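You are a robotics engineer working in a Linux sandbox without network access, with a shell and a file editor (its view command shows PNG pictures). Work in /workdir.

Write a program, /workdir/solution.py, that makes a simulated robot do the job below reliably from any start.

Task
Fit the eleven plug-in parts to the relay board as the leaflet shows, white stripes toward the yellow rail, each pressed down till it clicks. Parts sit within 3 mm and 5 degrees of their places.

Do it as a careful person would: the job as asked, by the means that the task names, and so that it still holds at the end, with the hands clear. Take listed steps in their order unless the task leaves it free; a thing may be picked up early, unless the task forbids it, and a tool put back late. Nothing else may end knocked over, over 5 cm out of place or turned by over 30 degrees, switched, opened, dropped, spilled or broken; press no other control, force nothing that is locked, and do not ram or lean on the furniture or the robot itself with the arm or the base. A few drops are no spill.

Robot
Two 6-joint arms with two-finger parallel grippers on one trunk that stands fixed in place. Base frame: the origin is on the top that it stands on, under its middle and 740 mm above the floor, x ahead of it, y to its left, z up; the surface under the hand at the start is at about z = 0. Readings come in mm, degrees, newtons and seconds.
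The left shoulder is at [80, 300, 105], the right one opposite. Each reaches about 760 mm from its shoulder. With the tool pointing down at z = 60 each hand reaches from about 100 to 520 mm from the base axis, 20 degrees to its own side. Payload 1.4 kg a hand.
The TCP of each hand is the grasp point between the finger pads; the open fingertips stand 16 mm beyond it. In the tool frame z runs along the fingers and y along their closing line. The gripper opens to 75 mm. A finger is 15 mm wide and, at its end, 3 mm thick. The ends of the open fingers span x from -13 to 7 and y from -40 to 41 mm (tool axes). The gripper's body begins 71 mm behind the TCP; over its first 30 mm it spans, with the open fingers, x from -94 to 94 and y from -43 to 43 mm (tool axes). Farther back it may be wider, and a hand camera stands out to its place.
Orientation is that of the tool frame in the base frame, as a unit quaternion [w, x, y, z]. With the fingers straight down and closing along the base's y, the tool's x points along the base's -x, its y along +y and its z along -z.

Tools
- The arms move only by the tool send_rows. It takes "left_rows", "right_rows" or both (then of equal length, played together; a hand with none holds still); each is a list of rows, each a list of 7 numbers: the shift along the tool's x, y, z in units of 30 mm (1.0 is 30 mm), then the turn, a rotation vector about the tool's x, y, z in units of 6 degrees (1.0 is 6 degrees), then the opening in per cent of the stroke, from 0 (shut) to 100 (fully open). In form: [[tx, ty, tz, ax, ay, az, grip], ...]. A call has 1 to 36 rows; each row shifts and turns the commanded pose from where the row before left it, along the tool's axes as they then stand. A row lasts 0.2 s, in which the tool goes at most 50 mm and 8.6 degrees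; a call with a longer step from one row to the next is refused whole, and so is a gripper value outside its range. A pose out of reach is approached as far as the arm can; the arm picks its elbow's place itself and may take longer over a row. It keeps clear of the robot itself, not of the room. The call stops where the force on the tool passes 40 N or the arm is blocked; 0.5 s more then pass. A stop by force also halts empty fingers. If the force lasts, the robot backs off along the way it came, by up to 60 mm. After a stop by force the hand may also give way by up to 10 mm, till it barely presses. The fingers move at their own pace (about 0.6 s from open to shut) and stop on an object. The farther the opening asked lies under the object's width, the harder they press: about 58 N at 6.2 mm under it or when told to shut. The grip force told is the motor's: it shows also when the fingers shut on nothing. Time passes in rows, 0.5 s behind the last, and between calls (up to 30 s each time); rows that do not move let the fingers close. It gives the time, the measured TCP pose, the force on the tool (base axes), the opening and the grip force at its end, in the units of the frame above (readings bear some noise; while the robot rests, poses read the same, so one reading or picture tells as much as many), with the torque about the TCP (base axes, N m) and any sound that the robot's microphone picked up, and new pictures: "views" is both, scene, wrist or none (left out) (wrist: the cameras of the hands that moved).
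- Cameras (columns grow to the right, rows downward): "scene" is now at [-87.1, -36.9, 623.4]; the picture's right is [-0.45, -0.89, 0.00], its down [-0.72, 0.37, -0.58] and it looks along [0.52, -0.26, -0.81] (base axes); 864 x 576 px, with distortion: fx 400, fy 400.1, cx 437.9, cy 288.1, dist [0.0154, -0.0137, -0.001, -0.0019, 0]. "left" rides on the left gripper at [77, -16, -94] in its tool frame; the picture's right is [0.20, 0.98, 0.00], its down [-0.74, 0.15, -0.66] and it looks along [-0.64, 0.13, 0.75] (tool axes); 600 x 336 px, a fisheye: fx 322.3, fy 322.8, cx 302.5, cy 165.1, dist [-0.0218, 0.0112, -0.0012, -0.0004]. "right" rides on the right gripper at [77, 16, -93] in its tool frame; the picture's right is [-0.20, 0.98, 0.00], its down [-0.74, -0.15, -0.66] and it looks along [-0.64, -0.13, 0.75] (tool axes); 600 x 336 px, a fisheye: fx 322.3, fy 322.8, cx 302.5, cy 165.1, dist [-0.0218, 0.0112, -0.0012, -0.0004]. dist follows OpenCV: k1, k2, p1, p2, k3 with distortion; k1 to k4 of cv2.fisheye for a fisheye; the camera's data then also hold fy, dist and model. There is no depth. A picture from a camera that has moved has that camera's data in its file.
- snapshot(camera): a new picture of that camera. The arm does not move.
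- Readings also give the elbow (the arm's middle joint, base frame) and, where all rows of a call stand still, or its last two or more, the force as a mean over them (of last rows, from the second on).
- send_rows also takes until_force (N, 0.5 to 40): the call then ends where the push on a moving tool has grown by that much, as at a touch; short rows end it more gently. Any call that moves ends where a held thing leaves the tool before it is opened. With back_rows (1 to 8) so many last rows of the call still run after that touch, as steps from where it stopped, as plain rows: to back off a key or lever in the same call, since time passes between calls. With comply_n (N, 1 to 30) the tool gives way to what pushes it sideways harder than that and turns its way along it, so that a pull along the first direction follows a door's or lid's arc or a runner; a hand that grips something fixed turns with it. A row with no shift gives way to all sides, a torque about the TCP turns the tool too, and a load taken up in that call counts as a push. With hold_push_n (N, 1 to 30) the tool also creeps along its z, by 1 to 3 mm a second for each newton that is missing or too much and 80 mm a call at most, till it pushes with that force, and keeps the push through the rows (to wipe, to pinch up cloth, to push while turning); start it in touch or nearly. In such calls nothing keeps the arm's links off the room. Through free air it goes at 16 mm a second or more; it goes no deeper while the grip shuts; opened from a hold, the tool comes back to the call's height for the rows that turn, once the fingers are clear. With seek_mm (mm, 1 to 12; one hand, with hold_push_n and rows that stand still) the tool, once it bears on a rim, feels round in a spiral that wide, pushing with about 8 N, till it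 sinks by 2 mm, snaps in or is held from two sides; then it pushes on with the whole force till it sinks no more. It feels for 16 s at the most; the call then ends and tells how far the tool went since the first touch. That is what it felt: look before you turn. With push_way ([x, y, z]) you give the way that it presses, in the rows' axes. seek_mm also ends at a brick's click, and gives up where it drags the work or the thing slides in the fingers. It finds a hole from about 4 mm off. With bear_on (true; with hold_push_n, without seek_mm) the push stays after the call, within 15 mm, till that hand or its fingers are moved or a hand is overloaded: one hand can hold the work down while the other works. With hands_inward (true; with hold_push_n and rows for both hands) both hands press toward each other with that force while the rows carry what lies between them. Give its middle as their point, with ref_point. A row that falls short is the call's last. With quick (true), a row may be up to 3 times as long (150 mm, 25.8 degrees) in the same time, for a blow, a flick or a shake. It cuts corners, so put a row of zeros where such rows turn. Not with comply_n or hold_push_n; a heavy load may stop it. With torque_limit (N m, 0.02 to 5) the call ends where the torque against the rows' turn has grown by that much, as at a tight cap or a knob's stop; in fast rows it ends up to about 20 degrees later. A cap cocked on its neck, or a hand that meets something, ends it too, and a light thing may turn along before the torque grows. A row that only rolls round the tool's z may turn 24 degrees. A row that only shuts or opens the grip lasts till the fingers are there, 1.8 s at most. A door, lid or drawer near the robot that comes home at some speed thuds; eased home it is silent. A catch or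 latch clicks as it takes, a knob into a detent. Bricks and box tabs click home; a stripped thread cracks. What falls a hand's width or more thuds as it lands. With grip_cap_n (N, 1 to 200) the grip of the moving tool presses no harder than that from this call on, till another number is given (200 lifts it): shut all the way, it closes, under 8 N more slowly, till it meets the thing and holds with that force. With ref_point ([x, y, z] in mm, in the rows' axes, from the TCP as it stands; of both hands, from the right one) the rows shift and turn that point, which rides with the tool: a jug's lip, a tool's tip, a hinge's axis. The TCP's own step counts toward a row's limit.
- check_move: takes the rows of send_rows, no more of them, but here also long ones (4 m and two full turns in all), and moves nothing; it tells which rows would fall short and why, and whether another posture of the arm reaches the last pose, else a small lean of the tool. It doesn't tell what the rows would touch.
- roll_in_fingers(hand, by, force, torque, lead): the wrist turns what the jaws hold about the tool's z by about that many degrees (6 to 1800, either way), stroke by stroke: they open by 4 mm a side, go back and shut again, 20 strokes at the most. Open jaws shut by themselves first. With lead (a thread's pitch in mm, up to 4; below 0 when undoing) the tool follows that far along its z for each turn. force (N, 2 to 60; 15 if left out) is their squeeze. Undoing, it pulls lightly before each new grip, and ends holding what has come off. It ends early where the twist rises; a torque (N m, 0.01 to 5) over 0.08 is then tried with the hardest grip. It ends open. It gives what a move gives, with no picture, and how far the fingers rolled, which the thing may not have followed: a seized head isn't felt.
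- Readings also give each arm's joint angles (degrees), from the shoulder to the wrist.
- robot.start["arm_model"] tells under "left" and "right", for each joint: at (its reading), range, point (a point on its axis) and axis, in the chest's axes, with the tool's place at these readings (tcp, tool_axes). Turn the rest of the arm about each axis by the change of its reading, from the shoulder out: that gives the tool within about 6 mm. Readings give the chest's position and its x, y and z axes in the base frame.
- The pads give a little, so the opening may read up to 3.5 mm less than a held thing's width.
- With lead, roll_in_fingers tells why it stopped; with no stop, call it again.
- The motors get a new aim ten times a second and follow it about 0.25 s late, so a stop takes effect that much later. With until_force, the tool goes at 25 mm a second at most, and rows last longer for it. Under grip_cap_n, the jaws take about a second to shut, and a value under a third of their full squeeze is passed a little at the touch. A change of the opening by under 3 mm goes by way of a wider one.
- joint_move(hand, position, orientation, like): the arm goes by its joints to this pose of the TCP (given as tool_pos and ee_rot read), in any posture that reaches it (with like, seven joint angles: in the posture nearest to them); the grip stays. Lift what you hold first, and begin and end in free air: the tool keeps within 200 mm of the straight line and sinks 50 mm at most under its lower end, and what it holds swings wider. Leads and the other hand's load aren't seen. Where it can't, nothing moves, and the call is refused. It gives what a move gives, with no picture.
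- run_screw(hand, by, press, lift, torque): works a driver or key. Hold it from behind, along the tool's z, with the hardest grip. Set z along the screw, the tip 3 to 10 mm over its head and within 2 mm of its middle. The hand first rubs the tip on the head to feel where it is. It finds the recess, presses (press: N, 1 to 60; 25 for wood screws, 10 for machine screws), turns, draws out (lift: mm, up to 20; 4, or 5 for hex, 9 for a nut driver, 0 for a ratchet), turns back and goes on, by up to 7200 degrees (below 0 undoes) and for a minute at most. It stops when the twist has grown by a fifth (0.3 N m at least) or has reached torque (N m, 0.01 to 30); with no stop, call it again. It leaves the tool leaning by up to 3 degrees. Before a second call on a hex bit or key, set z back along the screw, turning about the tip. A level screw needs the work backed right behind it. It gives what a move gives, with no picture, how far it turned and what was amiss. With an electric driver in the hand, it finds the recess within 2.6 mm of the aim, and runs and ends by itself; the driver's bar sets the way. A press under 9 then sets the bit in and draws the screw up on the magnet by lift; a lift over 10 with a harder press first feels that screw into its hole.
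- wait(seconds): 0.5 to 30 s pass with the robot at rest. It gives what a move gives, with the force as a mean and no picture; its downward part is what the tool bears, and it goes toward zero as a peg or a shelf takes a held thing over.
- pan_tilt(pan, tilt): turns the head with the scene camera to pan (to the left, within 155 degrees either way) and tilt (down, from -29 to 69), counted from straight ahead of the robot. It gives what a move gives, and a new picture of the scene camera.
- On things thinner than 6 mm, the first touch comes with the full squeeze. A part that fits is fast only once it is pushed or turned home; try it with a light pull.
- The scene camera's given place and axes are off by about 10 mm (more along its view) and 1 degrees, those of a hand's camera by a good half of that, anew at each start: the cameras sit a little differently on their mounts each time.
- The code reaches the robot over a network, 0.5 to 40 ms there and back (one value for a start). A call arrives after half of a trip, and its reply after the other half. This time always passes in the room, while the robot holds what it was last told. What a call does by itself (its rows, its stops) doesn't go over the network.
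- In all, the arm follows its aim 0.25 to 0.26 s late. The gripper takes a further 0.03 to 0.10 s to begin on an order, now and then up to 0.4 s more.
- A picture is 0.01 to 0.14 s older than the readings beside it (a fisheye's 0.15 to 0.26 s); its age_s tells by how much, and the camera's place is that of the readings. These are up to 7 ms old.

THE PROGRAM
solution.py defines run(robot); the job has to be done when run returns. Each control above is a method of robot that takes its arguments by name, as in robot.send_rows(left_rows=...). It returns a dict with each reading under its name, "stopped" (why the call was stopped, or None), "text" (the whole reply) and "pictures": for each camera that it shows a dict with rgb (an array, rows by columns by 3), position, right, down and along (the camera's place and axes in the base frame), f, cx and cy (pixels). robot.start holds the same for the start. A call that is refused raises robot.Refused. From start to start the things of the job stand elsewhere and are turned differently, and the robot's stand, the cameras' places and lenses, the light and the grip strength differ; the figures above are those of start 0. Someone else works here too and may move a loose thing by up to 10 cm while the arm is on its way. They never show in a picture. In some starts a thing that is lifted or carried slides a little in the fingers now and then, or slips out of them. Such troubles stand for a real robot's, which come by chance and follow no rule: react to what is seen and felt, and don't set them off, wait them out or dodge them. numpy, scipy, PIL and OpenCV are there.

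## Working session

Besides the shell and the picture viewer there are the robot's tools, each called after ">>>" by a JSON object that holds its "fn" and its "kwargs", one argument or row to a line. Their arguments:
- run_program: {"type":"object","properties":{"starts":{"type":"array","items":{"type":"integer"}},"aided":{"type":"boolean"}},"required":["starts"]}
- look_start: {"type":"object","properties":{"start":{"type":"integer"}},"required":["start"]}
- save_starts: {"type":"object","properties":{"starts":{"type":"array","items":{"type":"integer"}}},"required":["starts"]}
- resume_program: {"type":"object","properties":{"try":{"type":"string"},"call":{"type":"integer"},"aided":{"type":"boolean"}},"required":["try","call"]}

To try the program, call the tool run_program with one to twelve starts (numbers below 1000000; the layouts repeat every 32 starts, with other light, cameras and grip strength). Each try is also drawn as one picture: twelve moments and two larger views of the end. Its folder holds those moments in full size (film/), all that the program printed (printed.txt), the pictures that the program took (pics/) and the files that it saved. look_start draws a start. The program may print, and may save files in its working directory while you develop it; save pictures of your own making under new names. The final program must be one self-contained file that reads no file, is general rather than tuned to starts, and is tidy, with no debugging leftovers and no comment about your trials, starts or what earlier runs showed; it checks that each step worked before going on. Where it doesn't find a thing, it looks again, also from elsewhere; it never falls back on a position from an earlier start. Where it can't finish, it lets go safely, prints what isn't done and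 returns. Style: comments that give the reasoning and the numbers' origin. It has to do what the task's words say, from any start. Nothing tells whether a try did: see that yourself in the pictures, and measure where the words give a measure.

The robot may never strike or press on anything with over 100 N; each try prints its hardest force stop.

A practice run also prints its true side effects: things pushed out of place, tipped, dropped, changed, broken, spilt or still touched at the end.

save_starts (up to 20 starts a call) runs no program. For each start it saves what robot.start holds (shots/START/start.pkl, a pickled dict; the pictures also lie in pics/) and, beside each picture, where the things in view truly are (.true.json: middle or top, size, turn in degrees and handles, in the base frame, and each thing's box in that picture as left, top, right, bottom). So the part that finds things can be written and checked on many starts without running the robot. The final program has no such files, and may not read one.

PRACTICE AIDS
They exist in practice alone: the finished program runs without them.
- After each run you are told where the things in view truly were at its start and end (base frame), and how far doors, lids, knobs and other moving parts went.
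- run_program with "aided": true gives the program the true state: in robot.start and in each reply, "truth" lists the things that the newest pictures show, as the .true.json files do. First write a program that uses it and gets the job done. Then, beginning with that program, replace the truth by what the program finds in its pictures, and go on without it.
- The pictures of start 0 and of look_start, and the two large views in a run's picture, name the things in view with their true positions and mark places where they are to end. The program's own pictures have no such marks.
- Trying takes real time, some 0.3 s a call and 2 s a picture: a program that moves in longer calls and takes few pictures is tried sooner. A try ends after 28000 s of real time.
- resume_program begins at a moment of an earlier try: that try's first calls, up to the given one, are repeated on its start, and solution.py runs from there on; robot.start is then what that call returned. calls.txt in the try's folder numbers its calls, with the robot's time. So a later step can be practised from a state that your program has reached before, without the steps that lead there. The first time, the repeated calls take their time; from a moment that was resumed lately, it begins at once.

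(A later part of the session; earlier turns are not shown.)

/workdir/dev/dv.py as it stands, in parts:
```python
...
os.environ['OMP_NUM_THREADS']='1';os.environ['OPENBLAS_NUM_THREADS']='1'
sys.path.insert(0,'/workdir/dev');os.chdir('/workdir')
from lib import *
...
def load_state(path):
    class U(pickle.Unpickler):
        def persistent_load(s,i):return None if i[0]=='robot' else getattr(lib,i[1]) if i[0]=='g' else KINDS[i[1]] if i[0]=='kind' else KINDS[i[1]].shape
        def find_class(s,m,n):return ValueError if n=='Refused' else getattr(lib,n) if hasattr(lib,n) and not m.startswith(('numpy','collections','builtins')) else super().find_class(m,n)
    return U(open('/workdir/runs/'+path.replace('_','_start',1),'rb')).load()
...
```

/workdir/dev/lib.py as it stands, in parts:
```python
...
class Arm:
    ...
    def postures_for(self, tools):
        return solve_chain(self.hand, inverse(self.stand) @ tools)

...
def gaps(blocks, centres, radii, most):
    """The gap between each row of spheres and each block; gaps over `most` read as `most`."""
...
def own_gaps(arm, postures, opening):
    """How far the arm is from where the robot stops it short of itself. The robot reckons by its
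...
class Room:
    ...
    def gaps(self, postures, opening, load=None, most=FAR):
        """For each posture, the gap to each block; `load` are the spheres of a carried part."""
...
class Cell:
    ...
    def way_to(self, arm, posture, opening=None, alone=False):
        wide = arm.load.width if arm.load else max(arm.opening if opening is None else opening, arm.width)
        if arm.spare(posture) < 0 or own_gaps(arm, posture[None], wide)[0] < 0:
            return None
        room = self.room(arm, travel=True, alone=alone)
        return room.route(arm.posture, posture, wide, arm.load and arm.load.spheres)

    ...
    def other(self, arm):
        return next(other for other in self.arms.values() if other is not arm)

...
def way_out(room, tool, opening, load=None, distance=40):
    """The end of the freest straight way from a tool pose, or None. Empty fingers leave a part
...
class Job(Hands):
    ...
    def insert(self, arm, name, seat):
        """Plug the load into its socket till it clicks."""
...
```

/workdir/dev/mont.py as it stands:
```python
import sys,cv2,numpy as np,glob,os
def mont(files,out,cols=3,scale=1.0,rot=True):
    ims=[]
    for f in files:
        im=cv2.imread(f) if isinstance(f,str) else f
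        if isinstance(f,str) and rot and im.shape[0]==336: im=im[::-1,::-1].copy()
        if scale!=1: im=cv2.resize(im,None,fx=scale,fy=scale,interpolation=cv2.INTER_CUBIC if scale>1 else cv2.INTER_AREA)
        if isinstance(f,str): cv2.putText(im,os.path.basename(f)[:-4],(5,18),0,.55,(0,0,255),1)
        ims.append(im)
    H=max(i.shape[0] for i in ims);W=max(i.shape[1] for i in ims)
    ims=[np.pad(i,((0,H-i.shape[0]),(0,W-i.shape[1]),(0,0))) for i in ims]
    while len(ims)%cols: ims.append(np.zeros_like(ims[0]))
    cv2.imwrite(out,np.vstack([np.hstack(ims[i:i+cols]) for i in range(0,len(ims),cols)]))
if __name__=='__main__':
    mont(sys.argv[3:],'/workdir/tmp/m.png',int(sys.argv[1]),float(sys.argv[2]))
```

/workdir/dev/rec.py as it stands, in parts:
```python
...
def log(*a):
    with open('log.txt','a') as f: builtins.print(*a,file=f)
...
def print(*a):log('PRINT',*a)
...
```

```bash
cd /workdir; cat src/72_rough.py; sed -n '/== K4/,/== X1/p' runs/037_start59/log.txt | cut -c1-210 | head -90
```

```text
# ---------------------------------------------------------------- parts that lie awkwardly

FINE_ATTITUDES = np.array([attitude(pitch, tilt, 0) for pitch in np.arange(-45, 83, 2.5) for tilt in np.arange(-45, 46, 7.5)]
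                          )[:, None] @ np.array([about_z(spin) for spin in range(-110, 111, 5)])


def attitudes_at(room, point, slack):
    """Tool axes in which the arm can bring its fingertips to within `slack` mm of a point, with
    the rest of the hand clear of things; first, in a random order, those that need least slack."""
    arm, axes = room.arm, about_z(heading_of(point - room.arm.base)) @ FINE_ATTITUDES.reshape(-1, 3, 3)
    tools = np.tile(np.eye(4), (len(axes), 1, 1))
    tools[:, :3, :3], needs = axes, np.full(len(axes), np.inf)
    for short in np.linspace(slack, min(slack, 0), 4):
        tools[:, :3, 3] = point - (FINGERTIP + short) * axes[..., 2]
        needs[arm.spare(arm.postures_for(tools)) > 3] = short
    axes, tools, needs = (array[needs < np.inf] for array in (axes, tools, needs))
    free = gaps(room.blocks, carried(tools, room.palm), room.palm[:, 3] + room.PALM_MARGIN, 1).min(1)
    needs = np.maximum(needs, -free)
    order = np.argsort(needs + np.random.default_rng(0).uniform(0, 4, len(needs)))
    return axes[order[needs[order] <= max(slack, 0)]]


def rough_grasps(room, part):
    """Grasps that are only good for fetching a part: on any two opposite faces, and up to 35
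    degrees askew. Gives (cost, tool pose, room that the part needs between the fingers)."""
    arm, shape, kind = room.arm, part.shape, part.kind
    body = np.vstack([points for material, points in shape.solids if material == kind.colour])
    bulk = grid_in(shape.low, shape.high, 3)
    bulk = np.vstack([bulk[shape.distance(bulk) < 0.5], shape.hull])
    steps = np.array(list(itertools.product(np.arange(-14, 14.1, 2), [0], np.arange(-16, 13, 1.5))))
    tools, widths, costs = [], [], []
    attitudes = attitudes_at(room, part.middle, 14)
    lines = attitudes[..., 1]
    for axes in attitudes[(np.abs(lines @ part.pose[:3, :3]).max(1) > 0.81) & (np.abs(lines[:, 2]) < 0.7)][:400]:
        closing = np.abs(axes[:, 1] @ part.pose[:3, :3])
        across = closing.argmax()
        tool = pose(axes, part.middle - FINGERTIP * axes[:, 2])
        to_tool, covered = inverse(tool) @ part.pose, []
        for end in (shape.low, shape.high):
            low, high = np.where(np.arange(3) == across, end, [body.min(0) + 1, body.max(0) - 1])
            x, _, z = np.moveaxis(apply(to_tool, grid_in(low, high, 2)) - steps[:, None], -1, 0)
            covered.append(4 * ((np.abs(x + 0.6) < 6) & (z < FINGERTIP - 1.5) & (z > -10)).sum(1))
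        area = np.minimum(*covered)
        x, y, z = np.moveaxis(apply(to_tool, bulk) - steps[area > 18, None], -1, 0)
        passed = (z < FINGERTIP + 1) & (x < 8) & (x > -9 - 0.85 * np.maximum(14 - z, 0))
        near, far = np.where(passed, y, 99).min(1), np.where(passed, y, -99).max(1)
        places = steps[area > 18] + np.outer((near + far) / 2, [0, 1, 0])
        tools += [shifted(tool, axes @ place) for place in places]
        widths += list(2 * np.ceil((far - near) / 2))
        costs += list(16 / np.sqrt(area[area > 18]) + 12 * (1 - closing[across]) + (across == 2))
    if not tools:
        return []
    tools, widths, costs = np.array(tools), np.array(widths), np.array(costs)
    tips = np.array([carried(tools, np.array([(x, 0, FINGERTIP)]))[:, 0, 2] for x in (-6.6, 5.4)]).min(0)
    keep = np.flatnonzero((tips - np.abs(tools[:, 2, 1]) * (widths / 2 + 4) > 0.5) & (widths < STROKE - 8)
                          & (arm.spare(arm.postures_for(tools)) > 3))
    keep = np.random.default_rng(0).permutation(keep)[:15000]
    costs = costs[keep] + hold_costs(room, tools[keep], widths[keep], 1.5)
    return [(costs[i], tools[keep[i]], widths[keep[i]]) for i in np.argsort(costs)[:300] if costs[i] < np.inf]


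def drag_points(part, shift):
    """Points on a part's top at which fingertips can draw it along a shift, and their merits."""
    eye = part.middle + 900 * UP
    rays = unit(part.middle + grid_in((-24, -24, 0), (24, 24, 0), 2) - eye)
    depth, body, _, normal = cast([part.body], eye, rays)
    points = eye + rays * depth[:, None]
    on_top = (body == 0) & (normal[:, 2] > 0.7)
    if on_top.any():
        on_top &= points[:, 2] > np.percentile(points[on_top, 2], 60) - (4 if part.resting else 12)
    inset = cv2.distanceTransform(on_top.reshape(25, 25).astype(np.uint8), cv2.DIST_L2, 3).ravel() * 2
    points, inset = points[inset > 3], inset[inset > 3]
    # The bench's friction (about 0.6) slants the line of the force. Where that line meets the
    # bench beyond the part's feet, the part tips over instead of sliding.
    corners = apply(part.pose, part.shape.hull)
    level = corners[:, 2].min()
    feet = corners[corners[:, 2] < level + 1.5, None] + grid_in((-0.2, -0.2, 0), (0.2, 0.2, 0), 1)
    sides = ConvexHull(feet.reshape(-1, 3)[:, :2]).equations
    met = points[:, :2] + 0.6 * (points[:, 2:] - level) * unit(shift)[:2]
    beyond = (met @ sides[:, :2].T + sides[:, 2]).max(1)
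    return points, np.minimum(inset, 6) - np.clip(beyond + 5, 0, 9) - 0.15 * np.linalg.norm(met - part.middle[:2], axis=1)


def drag_shifts(room, part):
    """Shifts along the bench that a part has room for, the most useful first: away from what
    stands around it, and to between 230 and 600 mm from the arm's base."""
    outline = shape_spheres(part.shape, shifted(part.pose, 1.5 * UP))[:, :3]
    blocks = [block for block in room.blocks[:-1] if block.distance(part.middle * [1, 1, 0] + outline[:, 2].min() * UP)
              > 1.6 or block.distance(part.middle) < 0]
    found = []
    for heading in range(0, 360, 15):
        way = about_z(heading)[:, 0]
        steadiness = drag_points(part, way)[1].max(initial=-20)
        for length in (30, 45, 65):
            free = gaps(blocks, outline + np.linspace(0, length, 8)[:, None, None] * way, 0, 20).min(1)
            reach = np.linalg.norm((part.middle + length * way - room.arm.base)[:2])
            if free[1:].min() > min(free[0], 2) - 0.2:
                merit = free[-1] + 3 * steadiness - 0.6 * max(reach - 600, 230 - reach, 0) - 0.05 * length
                found.append((merit, heading, length, length * way))
    return [entry[-1] for entry in sorted(found, reverse=True)]


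def first_touch(axes, overhang=0):
    """From the TCP to where shut fingers in these attitudes meet a level face, or an edge that
    their tips reach over."""
    corners = axes @ np.array([(x, y, FINGERTIP - 1 - overhang) for x in (-6.6, 5.4) for y in (-2.9, 2.9)]).T
    weights = np.exp(-corners[:, 2:] / 0.7)
    return (corners * weights).sum(2) / weights.sum(2)


def drag_touches(room, part, shift):
    """Costs and tool poses in which the shut fingers can draw a part along a shift: with their
    tips on its top, or reaching 7 mm over its far edge."""
    points, merit = drag_points(part, shift)
    if not len(points):
        return []
    way, offsets = unit(shift), points - part.middle
    farthest = np.argmin(offsets @ way + 99 * (np.abs(np.cross(offsets, way)[:, 2]) > 5))
    edge = part.middle + (offsets[farthest] @ way - 3) * way + offsets[farthest, 2] * UP
    good = merit > merit.max() - 5
    tools, costs = [], []
    for places, flaws, overhang in ((points[good], merit.max() - merit[good], 0), (edge[None], np.zeros(1), 7)):
        axes = attitudes_at(room, places.mean(0), 6 - overhang)
        axes = axes[(axes[:, 2, 0] < 0.15 - 0.9 * axes[:, 2, 2]) & (axes[:, 2, 0] > -0.9)]
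        axes = axes[axes[..., 2] @ way < -0.6] if overhang else axes
        axes = axes[:min(8000 // len(places), 1500)]
        touches = first_touch(axes, overhang)
        tools += [pose(rotation, place - touch) for place in places for rotation, touch in zip(axes, touches)]
        # Tips that lean by more than 45 degrees skid on the heavier parts.
        skidding = (axes[:, 2, 2] > -0.7) * (not overhang) * np.prod(part.shape.high - part.shape.low) / 5000
        costs += list((0.5 * flaws[:, None] + skidding).ravel())
    tools = np.array(tools).reshape(-1, 4, 4)
    # The hand follows the part down if that gives way, a tall one more than a flat one.
    sinking = min(0.2 * edge[2], 5)
    for move in (0 * UP, shift / 2 - 0.6 * sinking * UP, shift - sinking * UP):
        costs = costs + hold_costs(room, pose(position=move) @ tools, 0.0, 0, steepest=0.1) / 3
    return [(costs[i], tools[i]) for i in np.argsort(costs)[:40] if costs[i] < np.inf]
== K4 call 464 pic 96 t 834 cpu 164
inspect 98 blue [ 787.9 -422.5   12. ] -> blue relay [ 745.5 -431.6   19. ] yaw 46 tilt 1
  recheck 99 [-0.3 -0.5  0.4 -0.4  0.5 -0.1] 0.88/0.62/900 blue relay [ 745.2 -432.1   19.4] yaw 46 tilt 0
 X 481 99 pick the fingers closed to 0.0 mm, not 34.0 0.88/0.62/900
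PRINT setback at K4: the fingers closed to 0.0 mm, not 34.0
inspect 103 blue [ 779.1 -412.5   19. ] -> blue relay [ 774.4 -447.1   10.3] yaw -153 tilt 91
  recheck 104 [ 1.5 -0.   0.1 -0.3 -0.6 -0.6] 0.38/0.67/575 blue relay [ 775.8 -447.1   10.4] yaw -180 tilt 91
  dragged 508 right [-62.8  16.8   0. ] [ 0.9  0.1 -0.4] [ 0.1 -1.  -0.1] [ -7.9  55.8  75.4 -11.9 -13.7 -88.4]
inspect 106 blue [ 772.5 -422.9   10.3] -> blue relay [ 773.2 -448.    10.3] yaw -146 tilt 91
  recheck 107 [ 0.1 -0.4 -0.3 -0.4  0.1  0.4] 0.77/0.57/932 blue relay [ 773.3 -448.3   10. ] yaw -163 tilt 91
  dragged 528 right [-62.8  16.8   0. ] [ 0.9 -0.3 -0.4] [ 0.2  0.9 -0.3] [-12.3  56.5  71.9 -10.5   4.1  74.4]
inspect 109 blue [ 771.  -420.1   10.3] -> blue relay [ 772.3 -444.2   10.2] yaw -160 tilt 91
  recheck 110 [ 1.1  1.2 -0.   0.1 -0.4 -0.7] 0.47/0.81/726 blue relay [ 773.3 -443.    10.2] yaw -160 tilt 91
  dragged 546 right [-62.8  16.8   0. ] [ 0.9  0.1 -0.4] [ 0.2 -1.   0. ] [ -9.2  55.8  73.3  -6.3 -14.8 -98.1]
inspect 112 blue [ 770.5 -416.    10.2] -> blue relay [ 772.  -443.1   10.3] yaw -151 tilt 91
  recheck 113 [-0.1 -1.5 -0.  -0.5  0.5 -0.1] 0.84/0.50/1152 blue relay [ 771.8 -444.5   10.3] yaw 165 tilt 90
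  dragged 566 right [-62.8  16.8   0. ] [ 0.9 -0.3 -0.4] [ 0.2  1.  -0.1] [-10.7  54.9  74.6  -7.7   5.5  84.5]
inspect 115 blue [ 766.4 -411.3   10.3] -> blue relay [ 770.4 -444.8   10.3] yaw -158 tilt 91
  recheck 116 [ 1.2  1.  -0.   0.1 -0.7 -0.1] 0.31/0.67/481 blue relay [ 771.6 -443.8   10.3] yaw -164 tilt 91
  dragged 587 right [-62.8  16.8   0. ] [ 0.9 -0.  -0.4] [-0.1 -1.  -0.1] [ -5.1  56.   74.6  -9.9  -4.5 -82.1]
inspect 118 blue [ 765.8 -420.4   10.3] -> blue relay [ 771.3 -443.7   10.3] yaw -148 tilt 91
  recheck 119 [-0.3 -1.2 -0.3 -0.4  0.4  0.2] 0.87/0.59/1197 blue relay [ 771.  -444.9   10.1] yaw -179 tilt 90
  dragged 607 right [-62.8 -16.8   0. ] [ 0.9 -0.3 -0.4] [ 0.2  1.  -0.1] [-12.5  56.5  72.3  -8.1   4.7  83.5]
inspect 121 blue [ 770.  -433.8   10.3] -> blue relay [ 768.8 -443.8   10.4] yaw -158 tilt 91
  recheck 122 [ 0.7  0.5 -0.3  0.1 -0.5 -0.4] 0.50/0.75/723 blue relay [ 769.6 -443.3   10.1] yaw -163 tilt 91
  dragged 627 right [-62.8  16.8   0. ] [ 0.9 -0.  -0.5] [ 0.  -1.   0.1] [ -7.2  55.8  74.7  -7.4  -6.3 -97.3]
inspect 124 blue [ 764.7 -414.9   10.3] -> blue relay [ 768.8 -443.    10.3] yaw -146 tilt 91
  recheck 125 [ 0.8 -0.3 -0.2 -0.2 -0.7 -0.2] 0.33/0.67/468 blue relay [ 769.6 -443.2   10.2] yaw -167 tilt 91
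  dragged 647 right [-62.8  16.8   0. ] [ 0.9  0.1 -0.4] [ 0.1 -1.  -0.2] [ -7.4  56.   74.5 -10.4 -13.7 -83. ]
inspect 127 blue [ 765.9 -417.7   10.3] -> blue relay [ 768.  -442.6   10.3] yaw -150 tilt 91
  recheck 128 [ 0.5  0.2  0.1 -0.1 -0.4 -0.5] 0.49/0.73/713 blue relay [ 768.5 -442.4   10.3] yaw -163 tilt 91
  dragged 664 right [-62.8  16.8   0. ] [ 0.9  0.  -0.5] [ 0.  -1.   0.1] [ -7.2  55.8  74.9  -8.1  -6.3 -97.4]
== K4 call 664 pic 128 t 1305 cpu 340
inspect 130 blue [ 764.2 -414.5   10.2] -> blue relay [ 766.3 -442.3   10.3] yaw -147 tilt 91
  recheck 131 [ 1.1  0.9 -0.4 -0.1 -0.4  0.1] 0.27/0.68/439 blue relay [ 767.4 -441.4    9.9] yaw -163 tilt 91
  dragged 685 right [-43.5  11.6   0. ] [ 0.9 -0.  -0.4] [-0.1 -1.  -0.1] [ -6.   56.1  77.4 -15.8  -4.9 -82.4]
inspect 131 blue [ 747.6 -416.6   10.2] -> None
look round 134 blu(793,-423) gre(338,-410) gre(421,-453) 2 0
inspect 136 blue [ 793.7 -423.6   12. ] -> blue relay [ 763.8 -444.2   10.2] yaw -165 tilt 90
  recheck 137 [ 1.4  2.4 -0.4  0.2 -0.6 -0.6] 0.46/0.66/662 blue relay [ 765.2 -441.8    9.8] yaw -162 tilt 91
  dragged 711 right [-62.8 -16.8   0. ] [ 0.9  0.3 -0.4] [ 0.2 -1.  -0.1] [-12.1  55.5  74.3  -6.6 -24.7 -95.2]
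inspect 139 blue [ 758.9 -434.4   10.2] -> blue relay [ 763.8 -442.9   10.3] yaw -149 tilt 91
  recheck 140 [ 1.  -1.1 -0.1  0.  -0.7 -0.2] 0.36/0.61/391 blue relay [ 764.8 -444.1   10.1] yaw -162 tilt 92
  dragged 729 right [-43.5 -11.6   0. ] [ 0.9  0.1 -0.4] [ 0.  -1.  -0.3] [ -8.8  54.1  77.9 -12.5 -14.4 -78.8]
inspect 146 blue [ 749.4 -436.8   10.3] -> blue relay [ 747.3 -452.8   19. ] yaw -162 tilt 179
  recheck 147 [ 1.   0.9 -0.2 -0.5 -0.4 -0.3] 0.77/0.50/264 blue relay [ 748.2 -452.    18.8] yaw -162 tilt 179
   ! 757 {'stopped': '5 (right hand): the arm was blocked (hand on something outside); the commanded p'}
  dragged 763 right [-22.5  39.    0. ] [ 0.9 -0.2 -0.3] [-0.1  0.8 -0.6] [-12.6  59.4  63.3 -14.8  -3.   50.7]
inspect 151 blue [ 759.8 -392.3   19. ] -> blue relay [ 724.6 -413.3   19. ] yaw -160 tilt 179
  recheck 152 [ 0.6 -1.7  0.1 -0.3  0.6 -0.7] 0.83/0.48/1048 blue relay [ 725.1 -415.    19.1] yaw -161 tilt 180
  picked 785 right rough width 20.0 of 34.0 [-2.6  5.1 22.5] [-0.6 -0.6  0.6]
  approach 791 short 5.1 [-3.7  4.4  6.7]
  aside 793 {'topple': False} [  98.  -120.4   21.1]
   ! 797 {'the right forearm leant on something, up to 8 N': ''}
inspect 156 blue [  98.  -120.4   21.1] -> blue relay [  56.8 -135.3   18.9] yaw 39 tilt 180
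  recheck 157 [-1.6 -0.2  0.  -0.  -0.   0.2] 0.78/0.94/719 blue relay [  55.2 -135.4   18.9] yaw 40 tilt 180
  picked 812 right  width 20.0 of 20.6 [-0.  -7.  19.5] [-0.  -0.7  0.7]
  load 158 True [-0.3 -0.1  0.1  0.3 -0.7 -0. ] 0.74/0.59/606 0.76/0.59/597
  load 159 True [-0.3  0.1  0.3  0.2 -1.   0.1] 0.50/0.66/441 0.37/0.28/371
  approach 822 short 6.4 [-1.6  2.9  7.2]
  recheck 160 [-0.1 -0.3  0.6  0.4  0.2  0.6] 0.71/0.54/725 blue relay [224.6  53.6  14.2] yaw -134 tilt 90
  set down 826
  recheck 161 [ 0.7 -1.7 -0.4 -0.4 -0.5 -1.6] 0.35/0.53/459 blue relay [225.3  51.9  13.8] yaw -136 tilt 90
  picked 835 left  width 20.2 of 20.6 [ -0.  -10.   20.2] [-0.  -0.7 -0.7]
  load 162 True [ 0.2 -0.2 -0.  -0.2 -0.1 -0.2] 0.96/0.92/887 0.75/0.67/800
  load 163 True [ 3.5  0.3  4.3 -0.2  3.   0.5] 0.05/0.26/87 0.90/0.88/833
  approach 844 short 4.5 [ 0.3 -1.7  6.3]
  recheck 164 [ 0.1  0.4  0.6 -0.   0.  -0. ] 0.11/0.54/199 blue relay [106.6  79.3  19.8] yaw -29 tilt 0
  set down 848
  recheck 165 [ 0.4  0.5 -0.2 -0.6  0.1  1.1] 0.50/0.42/569 blue relay [106.9  79.8  19.5] yaw -28 tilt 1
  picked 856 right  width 20.1 of 20.6 [ 0.   0.  28.5] [ 0.   0.2 -1. ]
  load 166 True [-1.1 -0.1 -1.1 -0.4 -0.   0.2] 1.00/0.77/1161 1.00/0.77/1158
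  load 167 True [ 0.5  0.1 -1.   0.3 -0.  -0.1] 0.98/0.71/1115 0.94/0.71/1107
  load 168 True [ 0.5  0.1 -0.8 -0.1 -0.3 -0.1] 0.96/0.71/1104 0.96/0.72/1101
  push 874 blue relay True 3:6.3 o3:5.8 7:3.4 12:1.8 17:-1.5! end [-1.1  0.2 -1.5 -0.5  0.6 -0. ] F [-0.3 -0.1 16. ] z [ 0.1  0.1 -1. ]
  seated 169 blue relay True 0.91/0.85/1102 0.40/0.57/545
== X1 call 880 pic 169 t 1790 cpu 485
```

```bash
cd /workdir; export OMP_NUM_THREADS=1 OPENBLAS_NUM_THREADS=1; cat > tmp/k3.py <<'E'
import sys;sys.path.insert(0,'/workdir/dev')
from dv import *
import re
for run in ('042_54','036_80','037_47'):
  L=open('runs/'+run.replace('_','_start')+'/log.txt').read()
  for m in re.finditer(r' X (\d+) \d+ (\w+) no free way',L):
    c=load_state(f'{run}/state{m[1]}.pkl')[0];print(run,m[0])
    for kind,fs in c.failures.items():
      if not fs:continue
      arm,tool=fs[-1];part=min(c.parts,key=lambda p:np.linalg.norm(p.middle-tool[:3,3]))
      print(kind.name,arm.hand,arm.posture,arm.width,c.other(arm).posture,part.middle)
      room=c.room(arm,[part],alone=True)
      for op in (15,26,30,33,36,39,42,46):
        h=way_out(room,tool,op)
        if h is None:print(op,None);continue
        p=arm.postures_for(h);print(op,(h-tool)[:3,3],p,c.way_to(arm,p,op,True) is not None,c.way_to(arm,p,op) is not None,own_gaps(arm,p[None],max(op,arm.width)),c.room(arm,travel=True).gaps(p[None],max(op,arm.width)).min())
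E
python3 tmp/k3.py
```

```text
042_54  X 261 14 pick no free way
red fuse right [103.73 -19.63 148.33  48.68  36.52 -90.76] 45.9 [ -9.91 -20.38  66.02  14.63   0.15   0.48] [ 174.62 -109.56    7.32]
15 [-0.03  0.13 40.  ] [103.4  -18.12 148.65  48.52  36.41 -91.51] False False [-4.] 5.11129023166045
26 [-0.03  0.13 40.  ] [103.4  -18.12 148.65  48.52  36.41 -91.51] False False [-4.] 5.11129023166045
30 [-0.03  0.13 40.  ] [103.4  -18.12 148.65  48.52  36.41 -91.51] False False [-4.] 5.11129023166045
33 [-0.03  0.13 40.  ] [103.4  -18.12 148.65  48.52  36.41 -91.51] False False [-4.] 5.11129023166045
36 [-0.03  0.13 40.  ] [103.4  -18.12 148.65  48.52  36.41 -91.51] False False [-4.] 5.11129023166045
39 [-0.03  0.13 40.  ] [103.4  -18.12 148.65  48.52  36.41 -91.51] False False [-4.] 5.11129023166045
42 [-0.03  0.13 40.  ] [103.4  -18.12 148.65  48.52  36.41 -91.51] False False [-4.] 5.11129023166045
46 [-0.03  0.13 40.  ] [103.4  -18.12 148.65  48.52  36.41 -91.51] False False [-4.] 5.11111951526384
036_80  X 483 101 inspect no free wayTraceback (most recent call last):
  File "/workdir/tmp/k3.py", line 10, in <module>
    arm,tool=fs[-1];part=min(c.parts,key=lambda p:np.linalg.norm(p.middle-tool[:3,3]))
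                         ~~~^^^^^^^^^^^^^^^^^^^^^^^^^^^^^^^^^^^^^^^^^^^^^^^^^^^^^^^^^^
ValueError: min() iterable argument is empty
```

```bash
cd /workdir; cat src/10_geometry.py src/20_models.py; cat dev/build.py
```

```text
import collections
import contextlib
import copy
import functools
import heapq
import itertools

import cv2
import numpy as np
from scipy.linalg import block_diag
from scipy.spatial import ConvexHull, KDTree
from scipy.spatial.transform import Rotation

UP = np.array([0.0, 0.0, 1.0])


class Setback(Exception):
    """A step did not work out; the caller may try another way."""


class Stuck(Exception):
    """An arm is stopped at every move; more tries could do harm."""


# ------------------------------------------------------------------------------ poses
# Lengths are in mm. A pose is a 4 x 4 matrix; angles are in degrees unless said otherwise.

def turn(rotvec):
    """Rotation matrix of a rotation vector in radians."""
    return cv2.Rodrigues(np.asarray(rotvec, float))[0]


def rotvec_of(rotation):
    return Rotation.from_matrix(rotation).as_rotvec()


def angle_of(rotation):
    return np.degrees(np.arccos(np.clip((np.trace(rotation[:3, :3]) - 1) / 2, -1, 1)))


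def about_x(angle):
    return turn([np.radians(angle), 0, 0])


def about_y(angle):
    return turn([0, np.radians(angle), 0])


def about_z(angle):
    return turn([0, 0, np.radians(angle)])


def pose(rotation=np.eye(3), position=(0, 0, 0)):
    result = np.eye(4)
    result[:3, :3] = rotation
    result[:3, 3] = position
    return result


def inverse(frame):
    return pose(frame[:3, :3].T, -frame[:3, :3].T @ frame[:3, 3])


def apply(frame, points):
    return np.asarray(points, float) @ frame[:3, :3].T + frame[:3, 3]


def shifted(frame, shift):
    return pose(frame[:3, :3], frame[:3, 3] + shift)


def twisted(frame, twist, pivot):
    """The frame shifted by twist[:3] and turned about the pivot by twist[3:] (radians)."""
    rotation = turn(twist[3:])
    return pose(rotation, pivot - rotation @ pivot + twist[:3]) @ frame


def twist_between(start, end, pivot):
    """The twist for which twisted(start, twist, pivot) is end."""
    motion = end @ inverse(start)
    return np.r_[apply(motion, pivot) - pivot, rotvec_of(motion[:3, :3])]


def unit(vectors):
    vectors = np.asarray(vectors, float)
    return vectors / (np.linalg.norm(vectors, axis=-1, keepdims=True) + 1e-12)


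def heading_of(vector):
    return np.degrees(np.arctan2(vector[1], vector[0]))


def wrapped(angle):
    return (angle + 180) % 360 - 180


def grid_in(low, high, step):
    ticks = [np.linspace(a, b, int(np.ceil((b - a) / step)) + 1) for a, b in zip(low, high)]
    return np.array(list(itertools.product(*ticks)))


def stiffness(shift, angle):
    """Information matrix of a twist, from its standard deviations in mm and degrees."""
    return np.diag(np.r_[np.ones(3) * shift, np.radians(np.ones(3) * angle)] ** -2.0)


# ----------------------------------------------------------------------------- shapes
# Colours of surfaces that face up, in pictures balanced so that the bench has BENCH_COLOUR.

BENCH_COLOUR = np.array([116.0, 134.0, 142.0])
MATERIALS = dict(
    bench=BENCH_COLOUR, pcb=(32, 100, 55), rail=(210, 170, 45), steel=(155, 152, 140),
    black=(40, 38, 38), beige=(195, 170, 140), header=(48, 118, 60), hole=(15, 15, 15),
    white=(220, 214, 200), orange=(220, 122, 45), blue=(80, 148, 208), red=(200, 42, 36),
    yellow=(220, 180, 32), purple=(110, 52, 135), green=(60, 148, 82), finger=(54, 53, 52),
    pink=(210, 148, 148), metal=(150, 148, 140), paper=(215, 210, 198), pins=(120, 125, 110))
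MATERIAL = {name: index for index, name in enumerate(MATERIALS)}
COLOURS = np.array(list(MATERIALS.values()), float)


def box(material, xs, ys, zs):
    return material, np.array(list(itertools.product(xs, ys, zs)), float)


def span(middle, half):
    return middle - half, middle + half


def cylinder(material, x, y, radius, zs, sides=12):
    angles = (np.arange(sides) + 0.5) * 2 * np.pi / sides
    return material, np.array([[x + radius * np.cos(a), y + radius * np.sin(a), z]
                               for a in angles for z in zs])


class Shape:
    """A union of convex solids, each given as (material, corner points)."""

    def __init__(self, solids, spacing=2.0):
        self.solids = solids
        self.corners = np.vstack([points for _, points in solids])
        planes, lines, count = [], [], 0
        for _, points in solids:
            facets = ConvexHull(points).equations
            repeated = np.tril(np.abs(facets[:, None] - facets).max(2) < 1e-4, -1).any(1)
            planes.append(facets[~repeated])
            touches = (np.abs(points @ planes[-1][:, :3].T + planes[-1][:, 3]) < 1e-4) * 1
            lines.append(count + np.argwhere(np.tril(touches @ touches.T >= 2, -1)))
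            count += len(points)
        sizes = [len(faces) for faces in planes]
        self.planes = np.vstack(planes)
        self.first = np.cumsum([0] + sizes[:-1])
        self.faces = self.first[:, None] + np.minimum(np.arange(max(sizes)),
                                                      np.array(sizes)[:, None] - 1)
        self.material = np.repeat([MATERIAL[name] for name, _ in solids], sizes)
        self.middles = np.array([(p.max(0) + p.min(0)) / 2 for _, p in solids])
        self.radii = np.array([np.linalg.norm(p - middle, axis=1).max() + 0.1
                               for (_, p), middle in zip(solids, self.middles)])
        self.low, self.high = self.corners.min(0), self.corners.max(0)
        self.middle = (self.low + self.high) / 2
        self.hull = self.corners[ConvexHull(self.corners).vertices]
        self._sample_edges(np.vstack(lines), spacing)

    def _sample_edges(self, lines, spacing):
        """Points along the edges; long edges get them up to three times as far apart."""
        lengths = np.linalg.norm(self.corners[lines[:, 1]] - self.corners[lines[:, 0]], axis=1)
        counts = (lengths / np.clip(lengths / 25, spacing, 3 * spacing)).astype(int)
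        counts = np.where(lengths < 1.2, 0, np.maximum(counts, 1))
        ends = np.repeat(lines, counts, axis=0)
        share = np.concatenate([(np.arange(n) + 0.5) / max(n, 1) for n in counts])[:, None]
        points = self.corners[ends[:, 0]] * (1 - share) + self.corners[ends[:, 1]] * share
        outside = self.distance(points) > -1e-3
        self.edge_ends, self.edge_share = ends[outside], share[outside]
        self.edge_points = points[outside]
        self.edge_ways = unit(self.corners[ends[:, 1]] - self.corners[ends[:, 0]])[outside]

    def distance(self, points):
        """Distance of points from the shape (a lower bound); negative inside."""
        heights = self.planes[:, :3] @ points.T + self.planes[:, 3:]
        return heights[self.faces].max(1).min(0)

    def cast(self, origin, rays):
        """Depth and face of the first hit of each ray; inf and -1 where it misses."""
        depth, face = np.full(len(rays), np.inf), np.full(len(rays), -1)
        toward = self.middles - origin
        ray, solid = np.nonzero(np.maximum(rays @ toward.T, 0) ** 2
                                > (toward ** 2).sum(1) - self.radii ** 2)
        if len(ray):
            heights = self.planes[:, :3] @ origin + self.planes[:, 3]
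            planes = self.faces[solid]
            slope = np.einsum("ijk,ik->ij", self.planes[planes, :3], rays[ray]) + 1e-12
            reach = -heights[planes] / slope
            entries = np.where(slope < 0, reach, -np.inf)
            entry = entries.max(1)
            hits = np.flatnonzero((entry > 0) & (entry < np.where(slope > 0, reach, np.inf).min(1)))
            hits = hits[np.argsort(-entry[hits])]
            depth[ray[hits]] = entry[hits]
            face[ray[hits]] = planes[hits, entries[hits].argmax(1)]
        return depth, face


def cast(bodies, origin, rays):
    """Depth, body index, material and normal of what the rays meet among (shape, pose) pairs."""
    depth, body = np.full(len(rays), 1e5), np.full(len(rays), -1)
    material, normal = np.full(len(rays), MATERIAL["bench"]), np.tile(UP, (len(rays), 1))
    for index, (shape, frame) in enumerate(bodies):
        rotation = frame[:3, :3]
        reach, face = shape.cast((origin - frame[:3, 3]) @ rotation, rays @ rotation)
        nearer = np.flatnonzero(reach < depth)
        depth[nearer], body[nearer] = reach[nearer], index
        material[nearer] = shape.material[face[nearer]]
        normal[nearer] = shape.planes[face[nearer], :3] @ rotation.T
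    return depth, body, material, normal


def shaded(material, normal):
    """Expected colour: the light comes from above, upright faces get about 0.62 of it."""
    return COLOURS[material] * (0.62 + 0.38 * np.clip(normal[..., 2:], -0.3, 1))


# ------------------------------------------------------------------------ the hardware
# The measures below were taken from close pictures of the board, the parts and the fingers.
# Board frame: origin on the bench under the board's middle, x to the right when the yellow
# rail is in front, y away from the rail.

PCB_TOP = 24.0
# name: x, y, half width, half depth, rim above the PCB, material
SOCKETS = {
    "K1": (-84, 46, 12.7, 15.75, 15.4, "black"), "K2": (-34, 46, 12.7, 15.75, 15.4, "black"),
    "K3": (16, 46, 12.7, 15.75, 15.4, "black"), "K4": (66, 46, 12.7, 15.75, 15.4, "black"),
    "F1": (-84, -6, 16.7, 6.75, 15.4, "black"), "F2": (-28, -6, 16.7, 6.75, 15.4, "black"),
    "U1": (36, -6, 22.45, 14.95, 16.0, "beige"), "BZ1": (98, -12, 13.0, 16.45, 15.8, "beige"),
    "X1": (-84, -56, 10.0, 6.85, 9.0, "header"), "X2": (-24, -56, 17.5, 6.85, 9.0, "header"),
    "X3": (40, -56, 12.5, 6.85, 9.0, "header")}
SOCKET_FLOOR = PCB_TOP + 8.3
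# The slots in the sockets' floors, by the socket's first letter: x, y, half length.
SLOTS = {"K": [(0, 9, 2.6), (-5.5, 1, 2.6), (5.5, 1, 2.6), (-5.5, -9, 2.6), (5.5, -9, 2.6)],
         "F": [(-8, 0, 4.7), (8, 0, 4.7)], "U": [(0, 7.9, 8.1), (0, -7.9, 15.7)],
         "B": [(0, 7, 2.1), (-5, -6, 2.1), (5, -6, 2.1)], "X": []}


def board_base():
    """The fixture's plate, the PCB and the two rails."""
    return [box("steel", (-147, 147), (-90, 90), (0, 4)),
            box("pcb", (-124.6, 124.6), (-78, 78), (PCB_TOP - 1.6, PCB_TOP)),
            box("rail", (-125, 125), (-88, -78), (4, PCB_TOP + 0.4)),
            box("steel", (-125, 125), (78, 88), (4, PCB_TOP + 0.1))]


def socket_solids(name):
    """Four walls that slope inward at the top, a floor, and its slots."""
    x, y, wide, deep, rim, material = SOCKETS[name]
    profile = [(0, PCB_TOP), (0, PCB_TOP + rim), (2, PCB_TOP + rim - 3), (2, PCB_TOP)]
    solids = []
    for side in (-1, 1):
        for signs in ([(-1, side), (1, side)], [(side, -1), (side, 1)]):
            solids.append((material, np.array([[x + a * (wide - inset), y + b * (deep - inset), z]
                                               for a, b in signs for inset, z in profile])))
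    if SLOTS[name[0]]:
        solids.append(box(material, span(x, wide - 2), span(y, deep - 2), (PCB_TOP, SOCKET_FLOOR)))
    return solids + [box("hole", span(x + a, half), span(y + b, 0.9),
                         (SOCKET_FLOOR - 1, SOCKET_FLOOR + 0.05)) for a, b, half in SLOTS[name[0]]]


BOARD = Shape(board_base() + [s for name in SOCKETS for s in socket_solids(name)], 2.5)
# Boxes that hold all of the board: plate, PCB with rails, the two clamps, and the sockets.
BOARD_LIMITS = ([((-147, -90, -10), (147, 90, 4)), ((-125, -88, 0), (125, 88, PCB_TOP + 0.4)),
                 ((-143, -62, 0), (-118, -36, PCB_TOP + 8)), ((118, -62, 0), (143, -36, PCB_TOP + 8))]
                + [((x - wide, y - deep, 0), (x + wide, y + deep, PCB_TOP + rim))
                   for x, y, wide, deep, rim, _ in SOCKETS.values()])
KITTING_BLOCK = Shape([box("pink", (-85, 85), (-70, 70), (0, 12))])
# The leaflet is a card that leans back by 25 degrees from the front edge of its flat foot.
CARD = pose(about_x(-25), (0, -96.5, 0))
LEAFLET = Shape([("paper", apply(CARD, box("paper", (-210, 210), (0, 1), (0, 292))[1]))], 4)

# Tool frame: z along the fingers, y along their closing line, the camera on the +x side.
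# Sections of a finger from its tip backward: z, back x, front x, inner y, outer y.
FINGER_SECTIONS = [(13.9, -6.6, 5.4, 0, 2.9), (-13.2, -29.6, 5.7, 0.8, 7.5),
                   (-50.8, -63.6, 5.8, 3.2, 23.2), (-64.3, -63.6, 4.9, 3.2, 24.1)]
FINGERTIP = 16.0


@functools.lru_cache(None)
def finger_shape(opening):
    solids = []
    for side in (-1, 1):
        rings = [[[x, side * (y + opening / 2), z] for x in (back, front) for y in (inner, outer)]
                 for z, back, front, inner, outer in FINGER_SECTIONS]
        solids += [("finger", np.vstack(pair)) for pair in zip(rings, rings[1:])]
    return Shape(solids)
import sys,glob
src=''.join(open(f).read() for f in sorted(glob.glob('/workdir/src/*.py')))
open('/workdir/dev/lib.py','w').write(src)
if len(sys.argv)>1:
    open('/workdir/solution.py','w').write(src+''.join('\n\n'+open('/workdir/dev/'+f).read() for f in sys.argv[1:] if f!='final'))
```

```bash
cd /workdir; cat src/54_spot.py src/64_inventory.py
```

```text
# ------------------------------------------------------------------------ spotting parts

PART_COLOURS = ("black", "purple", "red", "yellow", "blue", "orange", "green")


class Spot:
    """A patch of a part's colour that has not yet been looked at closely."""

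    def __init__(self, colour, point, area):
        self.colour, self.middle, self.area = colour, point, area

    def block(self):
        return Block(pose(position=self.middle * [1, 1, 0]), (0, 0, -50), (0, 0, 20), 26)


def in_good_view(picture, point, margin):
    """Whether a point is seen steeply and closely enough to tell what lies there."""
    offset = point - picture.eye
    return (picture.shows(picture.project(point), margin) and unit(offset)[2] < -0.45
            and offset @ picture.pose[:3, 2] > 0 and np.linalg.norm(offset) < (380 if picture.fisheye else 1400))


def coloured_patches(picture, bodies, ground):
    """Spots that have a part's size and colour and that none of the known bodies explains."""
    columns, rows = np.meshgrid(*(np.arange(1, size, 3) for size in picture.size))
    rays = picture.rays(np.dstack([columns, rows])).reshape(-1, 3)
    _, body, material, _ = (a.reshape(*rows.shape, -1) for a in cast([*bodies, *picture.fingers], picture.eye, rays))
    smooth = cv2.GaussianBlur(picture.rgb, (0, 0), 0.7)
    brush = np.ones((5, 5) if picture.fisheye else (3, 3))

    def widened(mask):
        mask = cv2.dilate(mask.astype(np.uint8), brush)
        return cv2.resize(mask, tuple(picture.size), interpolation=cv2.INTER_NEAREST) > 0

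    calm = np.maximum(np.maximum(likeness(smooth, "bench"), likeness(smooth, "pink")), widened(body >= 0))
    spots = []
    for colour in PART_COLOURS:
        # The leaflet shows parts of every colour, and the glare on an orange part is yellow.
        alike = [MATERIAL[name] for name in ("paper", "finger", "orange", *LOOKS_LIKE.get(colour, (colour,)))]
        mask = ((likeness(smooth, colour) > 0.5) & ~widened(np.isin(material, alike))).astype(np.uint8)
        mask = cv2.morphologyEx(cv2.morphologyEx(mask, cv2.MORPH_CLOSE, brush), cv2.MORPH_OPEN, brush)
        _, labels, stats, middles = cv2.connectedComponentsWithStats(mask)
        depths = cv2.distanceTransform(mask, cv2.DIST_L2, 3)
        for label in np.flatnonzero(stats[1:, 4] > 20) + 1:
            point = picture.on_level(middles[label], 12 + ground(picture.on_level(middles[label], 12)))
            scale = np.linalg.norm(point - picture.eye) / picture.focal[0]
            area, patch = stats[label, 4] * scale ** 2, labels == label
            if not (in_good_view(picture, point, 12) and 80 < area < 2600 and stats[label, 2:4].max() * scale < 90):
                continue
            thickness = depths[patch].max() * scale
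            around = calm[cv2.dilate(patch.astype(np.uint8), np.ones((11, 11))) > mask].mean()
            # Shadows and the robot are dark too, but thinner or lighter (over 50) than the
            # buzzer, or they run out of the picture.
            inside = picture.shows(np.array([stats[label, :2], stats[label, :2] + stats[label, 2:4]]), 2).all()
            if (thickness > 7.5 and around > 0.55 and np.median(smooth[patch, 1]) < 50 and inside
                    if colour == "black" else thickness > 3.5 and around > 0.2):
                spots.append(Spot(colour, point, area))
    return spots

# ------------------------------------------------------------- keeping track of the parts

class Inventory(Cell):
    """Finds the loose parts, and keeps what is known of them up to date."""

    def on_bench(self, points):
        """Whether points are in front of the wall, near the board, and within an arm's length."""
        x, y, _ = np.moveaxis(apply(inverse(self.board.pose), points), -1, 0)
        reach = np.min([np.linalg.norm(points - arm.base, axis=-1) for arm in self.arms.values()], 0)
        return (np.abs(x) < 620) & (y > -400) & (y < self.wall - 20) & (reach > 60) & (reach < 830)

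    def unhidden(self, picture, point, without=()):
        """Whether a part at this point would show well."""
        if not in_good_view(picture, point, 25 if picture.fisheye else 15):
            return False
        distance, ray = np.linalg.norm(point - picture.eye), unit(point - picture.eye)
        fan = unit(point + 12 * np.vstack([axes_along(ray).T, -axes_along(ray).T]) - picture.eye)
        if (cast(picture.fingers, picture.eye, fan)[1] >= 0).any():
            return False
        line = point - ray * np.arange(20, distance - 100, 15)[:, None]
        arms = [arm for arm in self.arms.values() if arm.hand != picture.camera]
        return (cast(self.bodies(without), picture.eye, ray[None])[0][0] > distance - 15
                and all(block.distance(line).min(initial=99) > 20
                        for arm in arms for block in arm_blocks(arm, arm.posture)))

    def notice(self, picture, held=(), sure=None):
        """Bring the spots and the parts (but for one that is `sure`) up to date where this
        picture shows the bench."""
        if picture.fisheye:
            for thing in (*self.kitting, self.leaflet):
                self.refit(picture, thing)
        for part in list(self.parts):
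            if part is not sure and self.unhidden(picture, part.middle, [part]):
                rings = picture.project(part.middle + np.array([5, 10, 15])[:, None, None] * SIGHT_LINES[::6])
                if loose_likeness(picture.sample(picture.rgb, rings), part.kind.colour).mean() < 0.05:
                    self.parts.remove(part)
        found = [spot for spot in coloured_patches(picture, [*self.bodies(), *held], self.ground)
                 if self.on_bench(spot.middle)]
        # A known part's edge may show beside its model, the more so from far away.
        found = [spot for spot in found if not any(
            part.kind.colour == spot.colour and np.linalg.norm(part.middle - spot.middle) < (16 if picture.fisheye else 35)
            for part in (*self.parts, *self.fitted.values()))]
        self.spots = [old for old in self.spots if not self.unhidden(picture, old.middle) and not any(
            new.colour == old.colour and np.linalg.norm(new.middle - old.middle) < 45 for new in found)]
        for spot in sorted(found, key=lambda spot: -spot.area):
            # A stripe can cut a part's patch in two.
            if not any(other.colour == spot.colour and np.linalg.norm(other.middle - spot.middle) < 26
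                       for other in self.spots):
                self.spots.append(spot)

    def refit(self, picture, thing):
        """Set a kitting block or the leaflet right, as far as a hand's picture shows its edges."""
        if thing.block().distance(picture.eye) > 300:
            return
        if thing.shape is KITTING_BLOCK:
            self.seek_block(picture, thing, 110)
        reaches = (20, 14, 10, 6, 3, 2) if thing.doubt > 4 else (8, 5, 3, 2)
        fit = Fit([picture], thing.shape, thing.pose, thing.prior(thing.doubt, 0.3 * thing.doubt, 1, 0.3),
                  reaches, self.bodies([thing]))
        if fit.share > 0.4 and fit.matched > 15:
            thing.pose = pose(about_z(heading_of(fit.pose[:, 0])), fit.pose[:3, 3] * [1, 1, 0])
            thing.doubt = max(0.5 * thing.doubt, 1.5 if thing.shape is KITTING_BLOCK else 4)

    def seek_block(self, picture, block, reach):
        """Move a kitting block to where the picture clearly suits it better. Gives the score
        there: 1.5 if all of the block shows."""
        place, yaw = block.pose[:2, 3], heading_of(block.pose[:, 0])
        here = lay_template(picture, BLOCK_PATTERN, place - 9, place + 9, [yaw], 3)[0].max()
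        frame, score = find_pattern(picture, BLOCK_PATTERN, place, reach, yaw + np.arange(-90, 90, 7.5))
        if score > max(here + (0.1 if block.doubt > 4 else 0.4), 0.55):
            block.pose, block.doubt = frame, 10
        return score

    def look_round(self):
        """Draw the arms back and look over the whole bench with the head. Gives the kitting
        blocks that did not show well."""
        for arm in self.arms.values():
            if not arm.parked:
                self.park(arm)
        pictures = [self.overlook(apply(self.board.pose, (x, -60, 0))) for x in (0, -300, 300)]
        self.find_fixtures(pictures[0])
        unclear = []
        for side, picture in zip((-1, 1), pictures[1:]):
            self.survey.place(picture)
            beside = self.board.pose @ pose(position=(300 * side, 0, 0))
            known = [block for block in self.kitting if np.linalg.norm(block.middle - beside[:3, 3]) < 300]
            block = known[0] if known else Thing("kitting block", KITTING_BLOCK, beside, doubt=10)
            score = self.seek_block(picture, block, 200)
            if score > 0.4 and not known:
                self.kitting.append(block)
            if 0.4 < score < 1.35 and block.doubt > 4:
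                unclear.append(block)
        self.clear_now = np.any([picture.bare for picture in pictures], 0)
        for picture in pictures:
            self.notice(picture)
        return unclear

    def look_down(self, arm, point):
        """Take note of what a hand's camera sees round a point, from as steeply as it can."""
        postures, toward, merit = self.viewpoints(arm, point + 12 * UP, (220, 280), 0.2)
        for choice in np.argsort(-150 * toward[:, 2] - merit)[:5]:
            if self.can_go(arm, postures[choice], STROKE):
                self.go(arm, postures[choice], STROKE)
                picture = self.snap(arm)
                self.notice(picture)
                return picture
        return None

    def nearest_arm(self, point):
        """The right arm, which has the board, takes all that it reaches as well as the left."""
        return min(self.arms.values(), key=lambda arm: np.linalg.norm(point - arm.base)
                   + (0 if arm is self.fitter else 90))

    def inspect(self, spot, arm=None):
        """Look at a spot from two sides or more, till it is clear what lies there, and how."""
        arm, point = arm or self.nearest_arm(spot.middle), spot.middle
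        kinds = [kind for kind in KINDS.values() if kind.colour == spot.colour]
        pictures, tried, best = [], np.empty((0, 3)), None
        for _ in range(6):
            postures, toward, merit = self.viewpoints(arm, point, (150, 185, 230, 280, 340), 0.25)
            if not len(postures):
                break
            novelty = np.linalg.norm(toward[:, None] - tried, axis=2).min(1, initial=2)
            merit += 70 * np.minimum(novelty, 1.1) - 60 * np.abs(toward[:, 2] - (0.75 if pictures else 0.95))
            if best and best.kind.striped and best.stripe < 25:
                merit += 80 * toward @ best.pose[:3, 2]
            order = np.argsort(0.1 * np.abs(postures - arm.posture).max(1) - merit)[:8]
            choice = next((index for index in order if self.can_go(arm, postures[index], STROKE)), None)
            if choice is None:
                break
            tried = np.vstack([tried, toward[choice]])
            self.go(arm, postures[choice], STROKE)
            picture = self.snap(arm)
            self.notice(picture)
            near = [other.middle for other in self.spots
                    if other.colour == spot.colour and np.linalg.norm(other.middle - point) < 125]
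            if near:
                seen_at = min(near, key=lambda middle: np.linalg.norm(middle - point))
                if np.linalg.norm(seen_at - point) > 30:
                    # It is not where it was, so the earlier pictures no longer hold.
                    pictures, tried, best = [], tried[:0], None
                point = point if best else seen_at
            elif len(tried) > 1 and not (best and best.filled > 0.5):
                break
            if not in_good_view(picture, point, 35):
                continue
            pictures = pictures[-2:] + [picture]
            guesses = locate(kinds, pictures, point, self.bodies(), self.ground)
            best = guesses[0] if guesses else None
            if best and best.filled > 0.5:
                point = best.middle
            if best and len(pictures) > 1 and is_clear(guesses, len(tried)):
                return self.enter(best, pictures)
        self.seen_unclearly = not len(tried) or bool(best and best.filled > 0.5)
        self.forget_spots(spot.colour, point)
        return None

    def forget_spots(self, colour, point):
        self.spots = [spot for spot in self.spots
                      if spot.colour != colour or np.linalg.norm(spot.middle - point) > 28]

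    def enter(self, guess, pictures):
        """Take a part into the list. It also serves the survey as a landmark."""
        part = Thing(guess.kind, guess.kind.shape, guess.start if guess.resting else guess.pose, guess.resting, 1.0)
        part.pose = guess.pose
        for picture in pictures:
            fit = Fit([picture], part.shape, part.pose, stiffness(3, 2), (6, 4, 3, 2, 2), self.bodies())
            if fit.share > 0.5:
                self.survey.add(picture, fit, part)
        self.survey.solve(pictures)
        self.parts.append(part)
        self.forget_spots(guess.kind.colour, part.middle)
        self.notice(pictures[-1])
        return part


def is_clear(guesses, looks):
    """Whether the best guess fits well, shows its stripe, and has no rival. After more looks
    less is asked, as a part in a corner never shows whole."""
    best, patience = guesses[0], 0.06 * max(looks - 2, 0)

    def differs(guess):
        angle = angle_of(inverse(best.pose) @ guess.pose)
        if not best.kind.striped:
            angle = min(angle, angle_of(about_z(180) @ (inverse(best.pose) @ guess.pose)[:3, :3]))
        return guess.kind is not best.kind or angle > 20

    rival = max([guess.merit for guess in guesses if differs(guess)], default=0)
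    return (best.filled > 0.72 - patience and best.fit.share > 0.5 - patience
            and rival < (0.94 + patience / 3) * best.merit
            and (best.stripe > 25 or not best.kind.striped or looks > 3))
```

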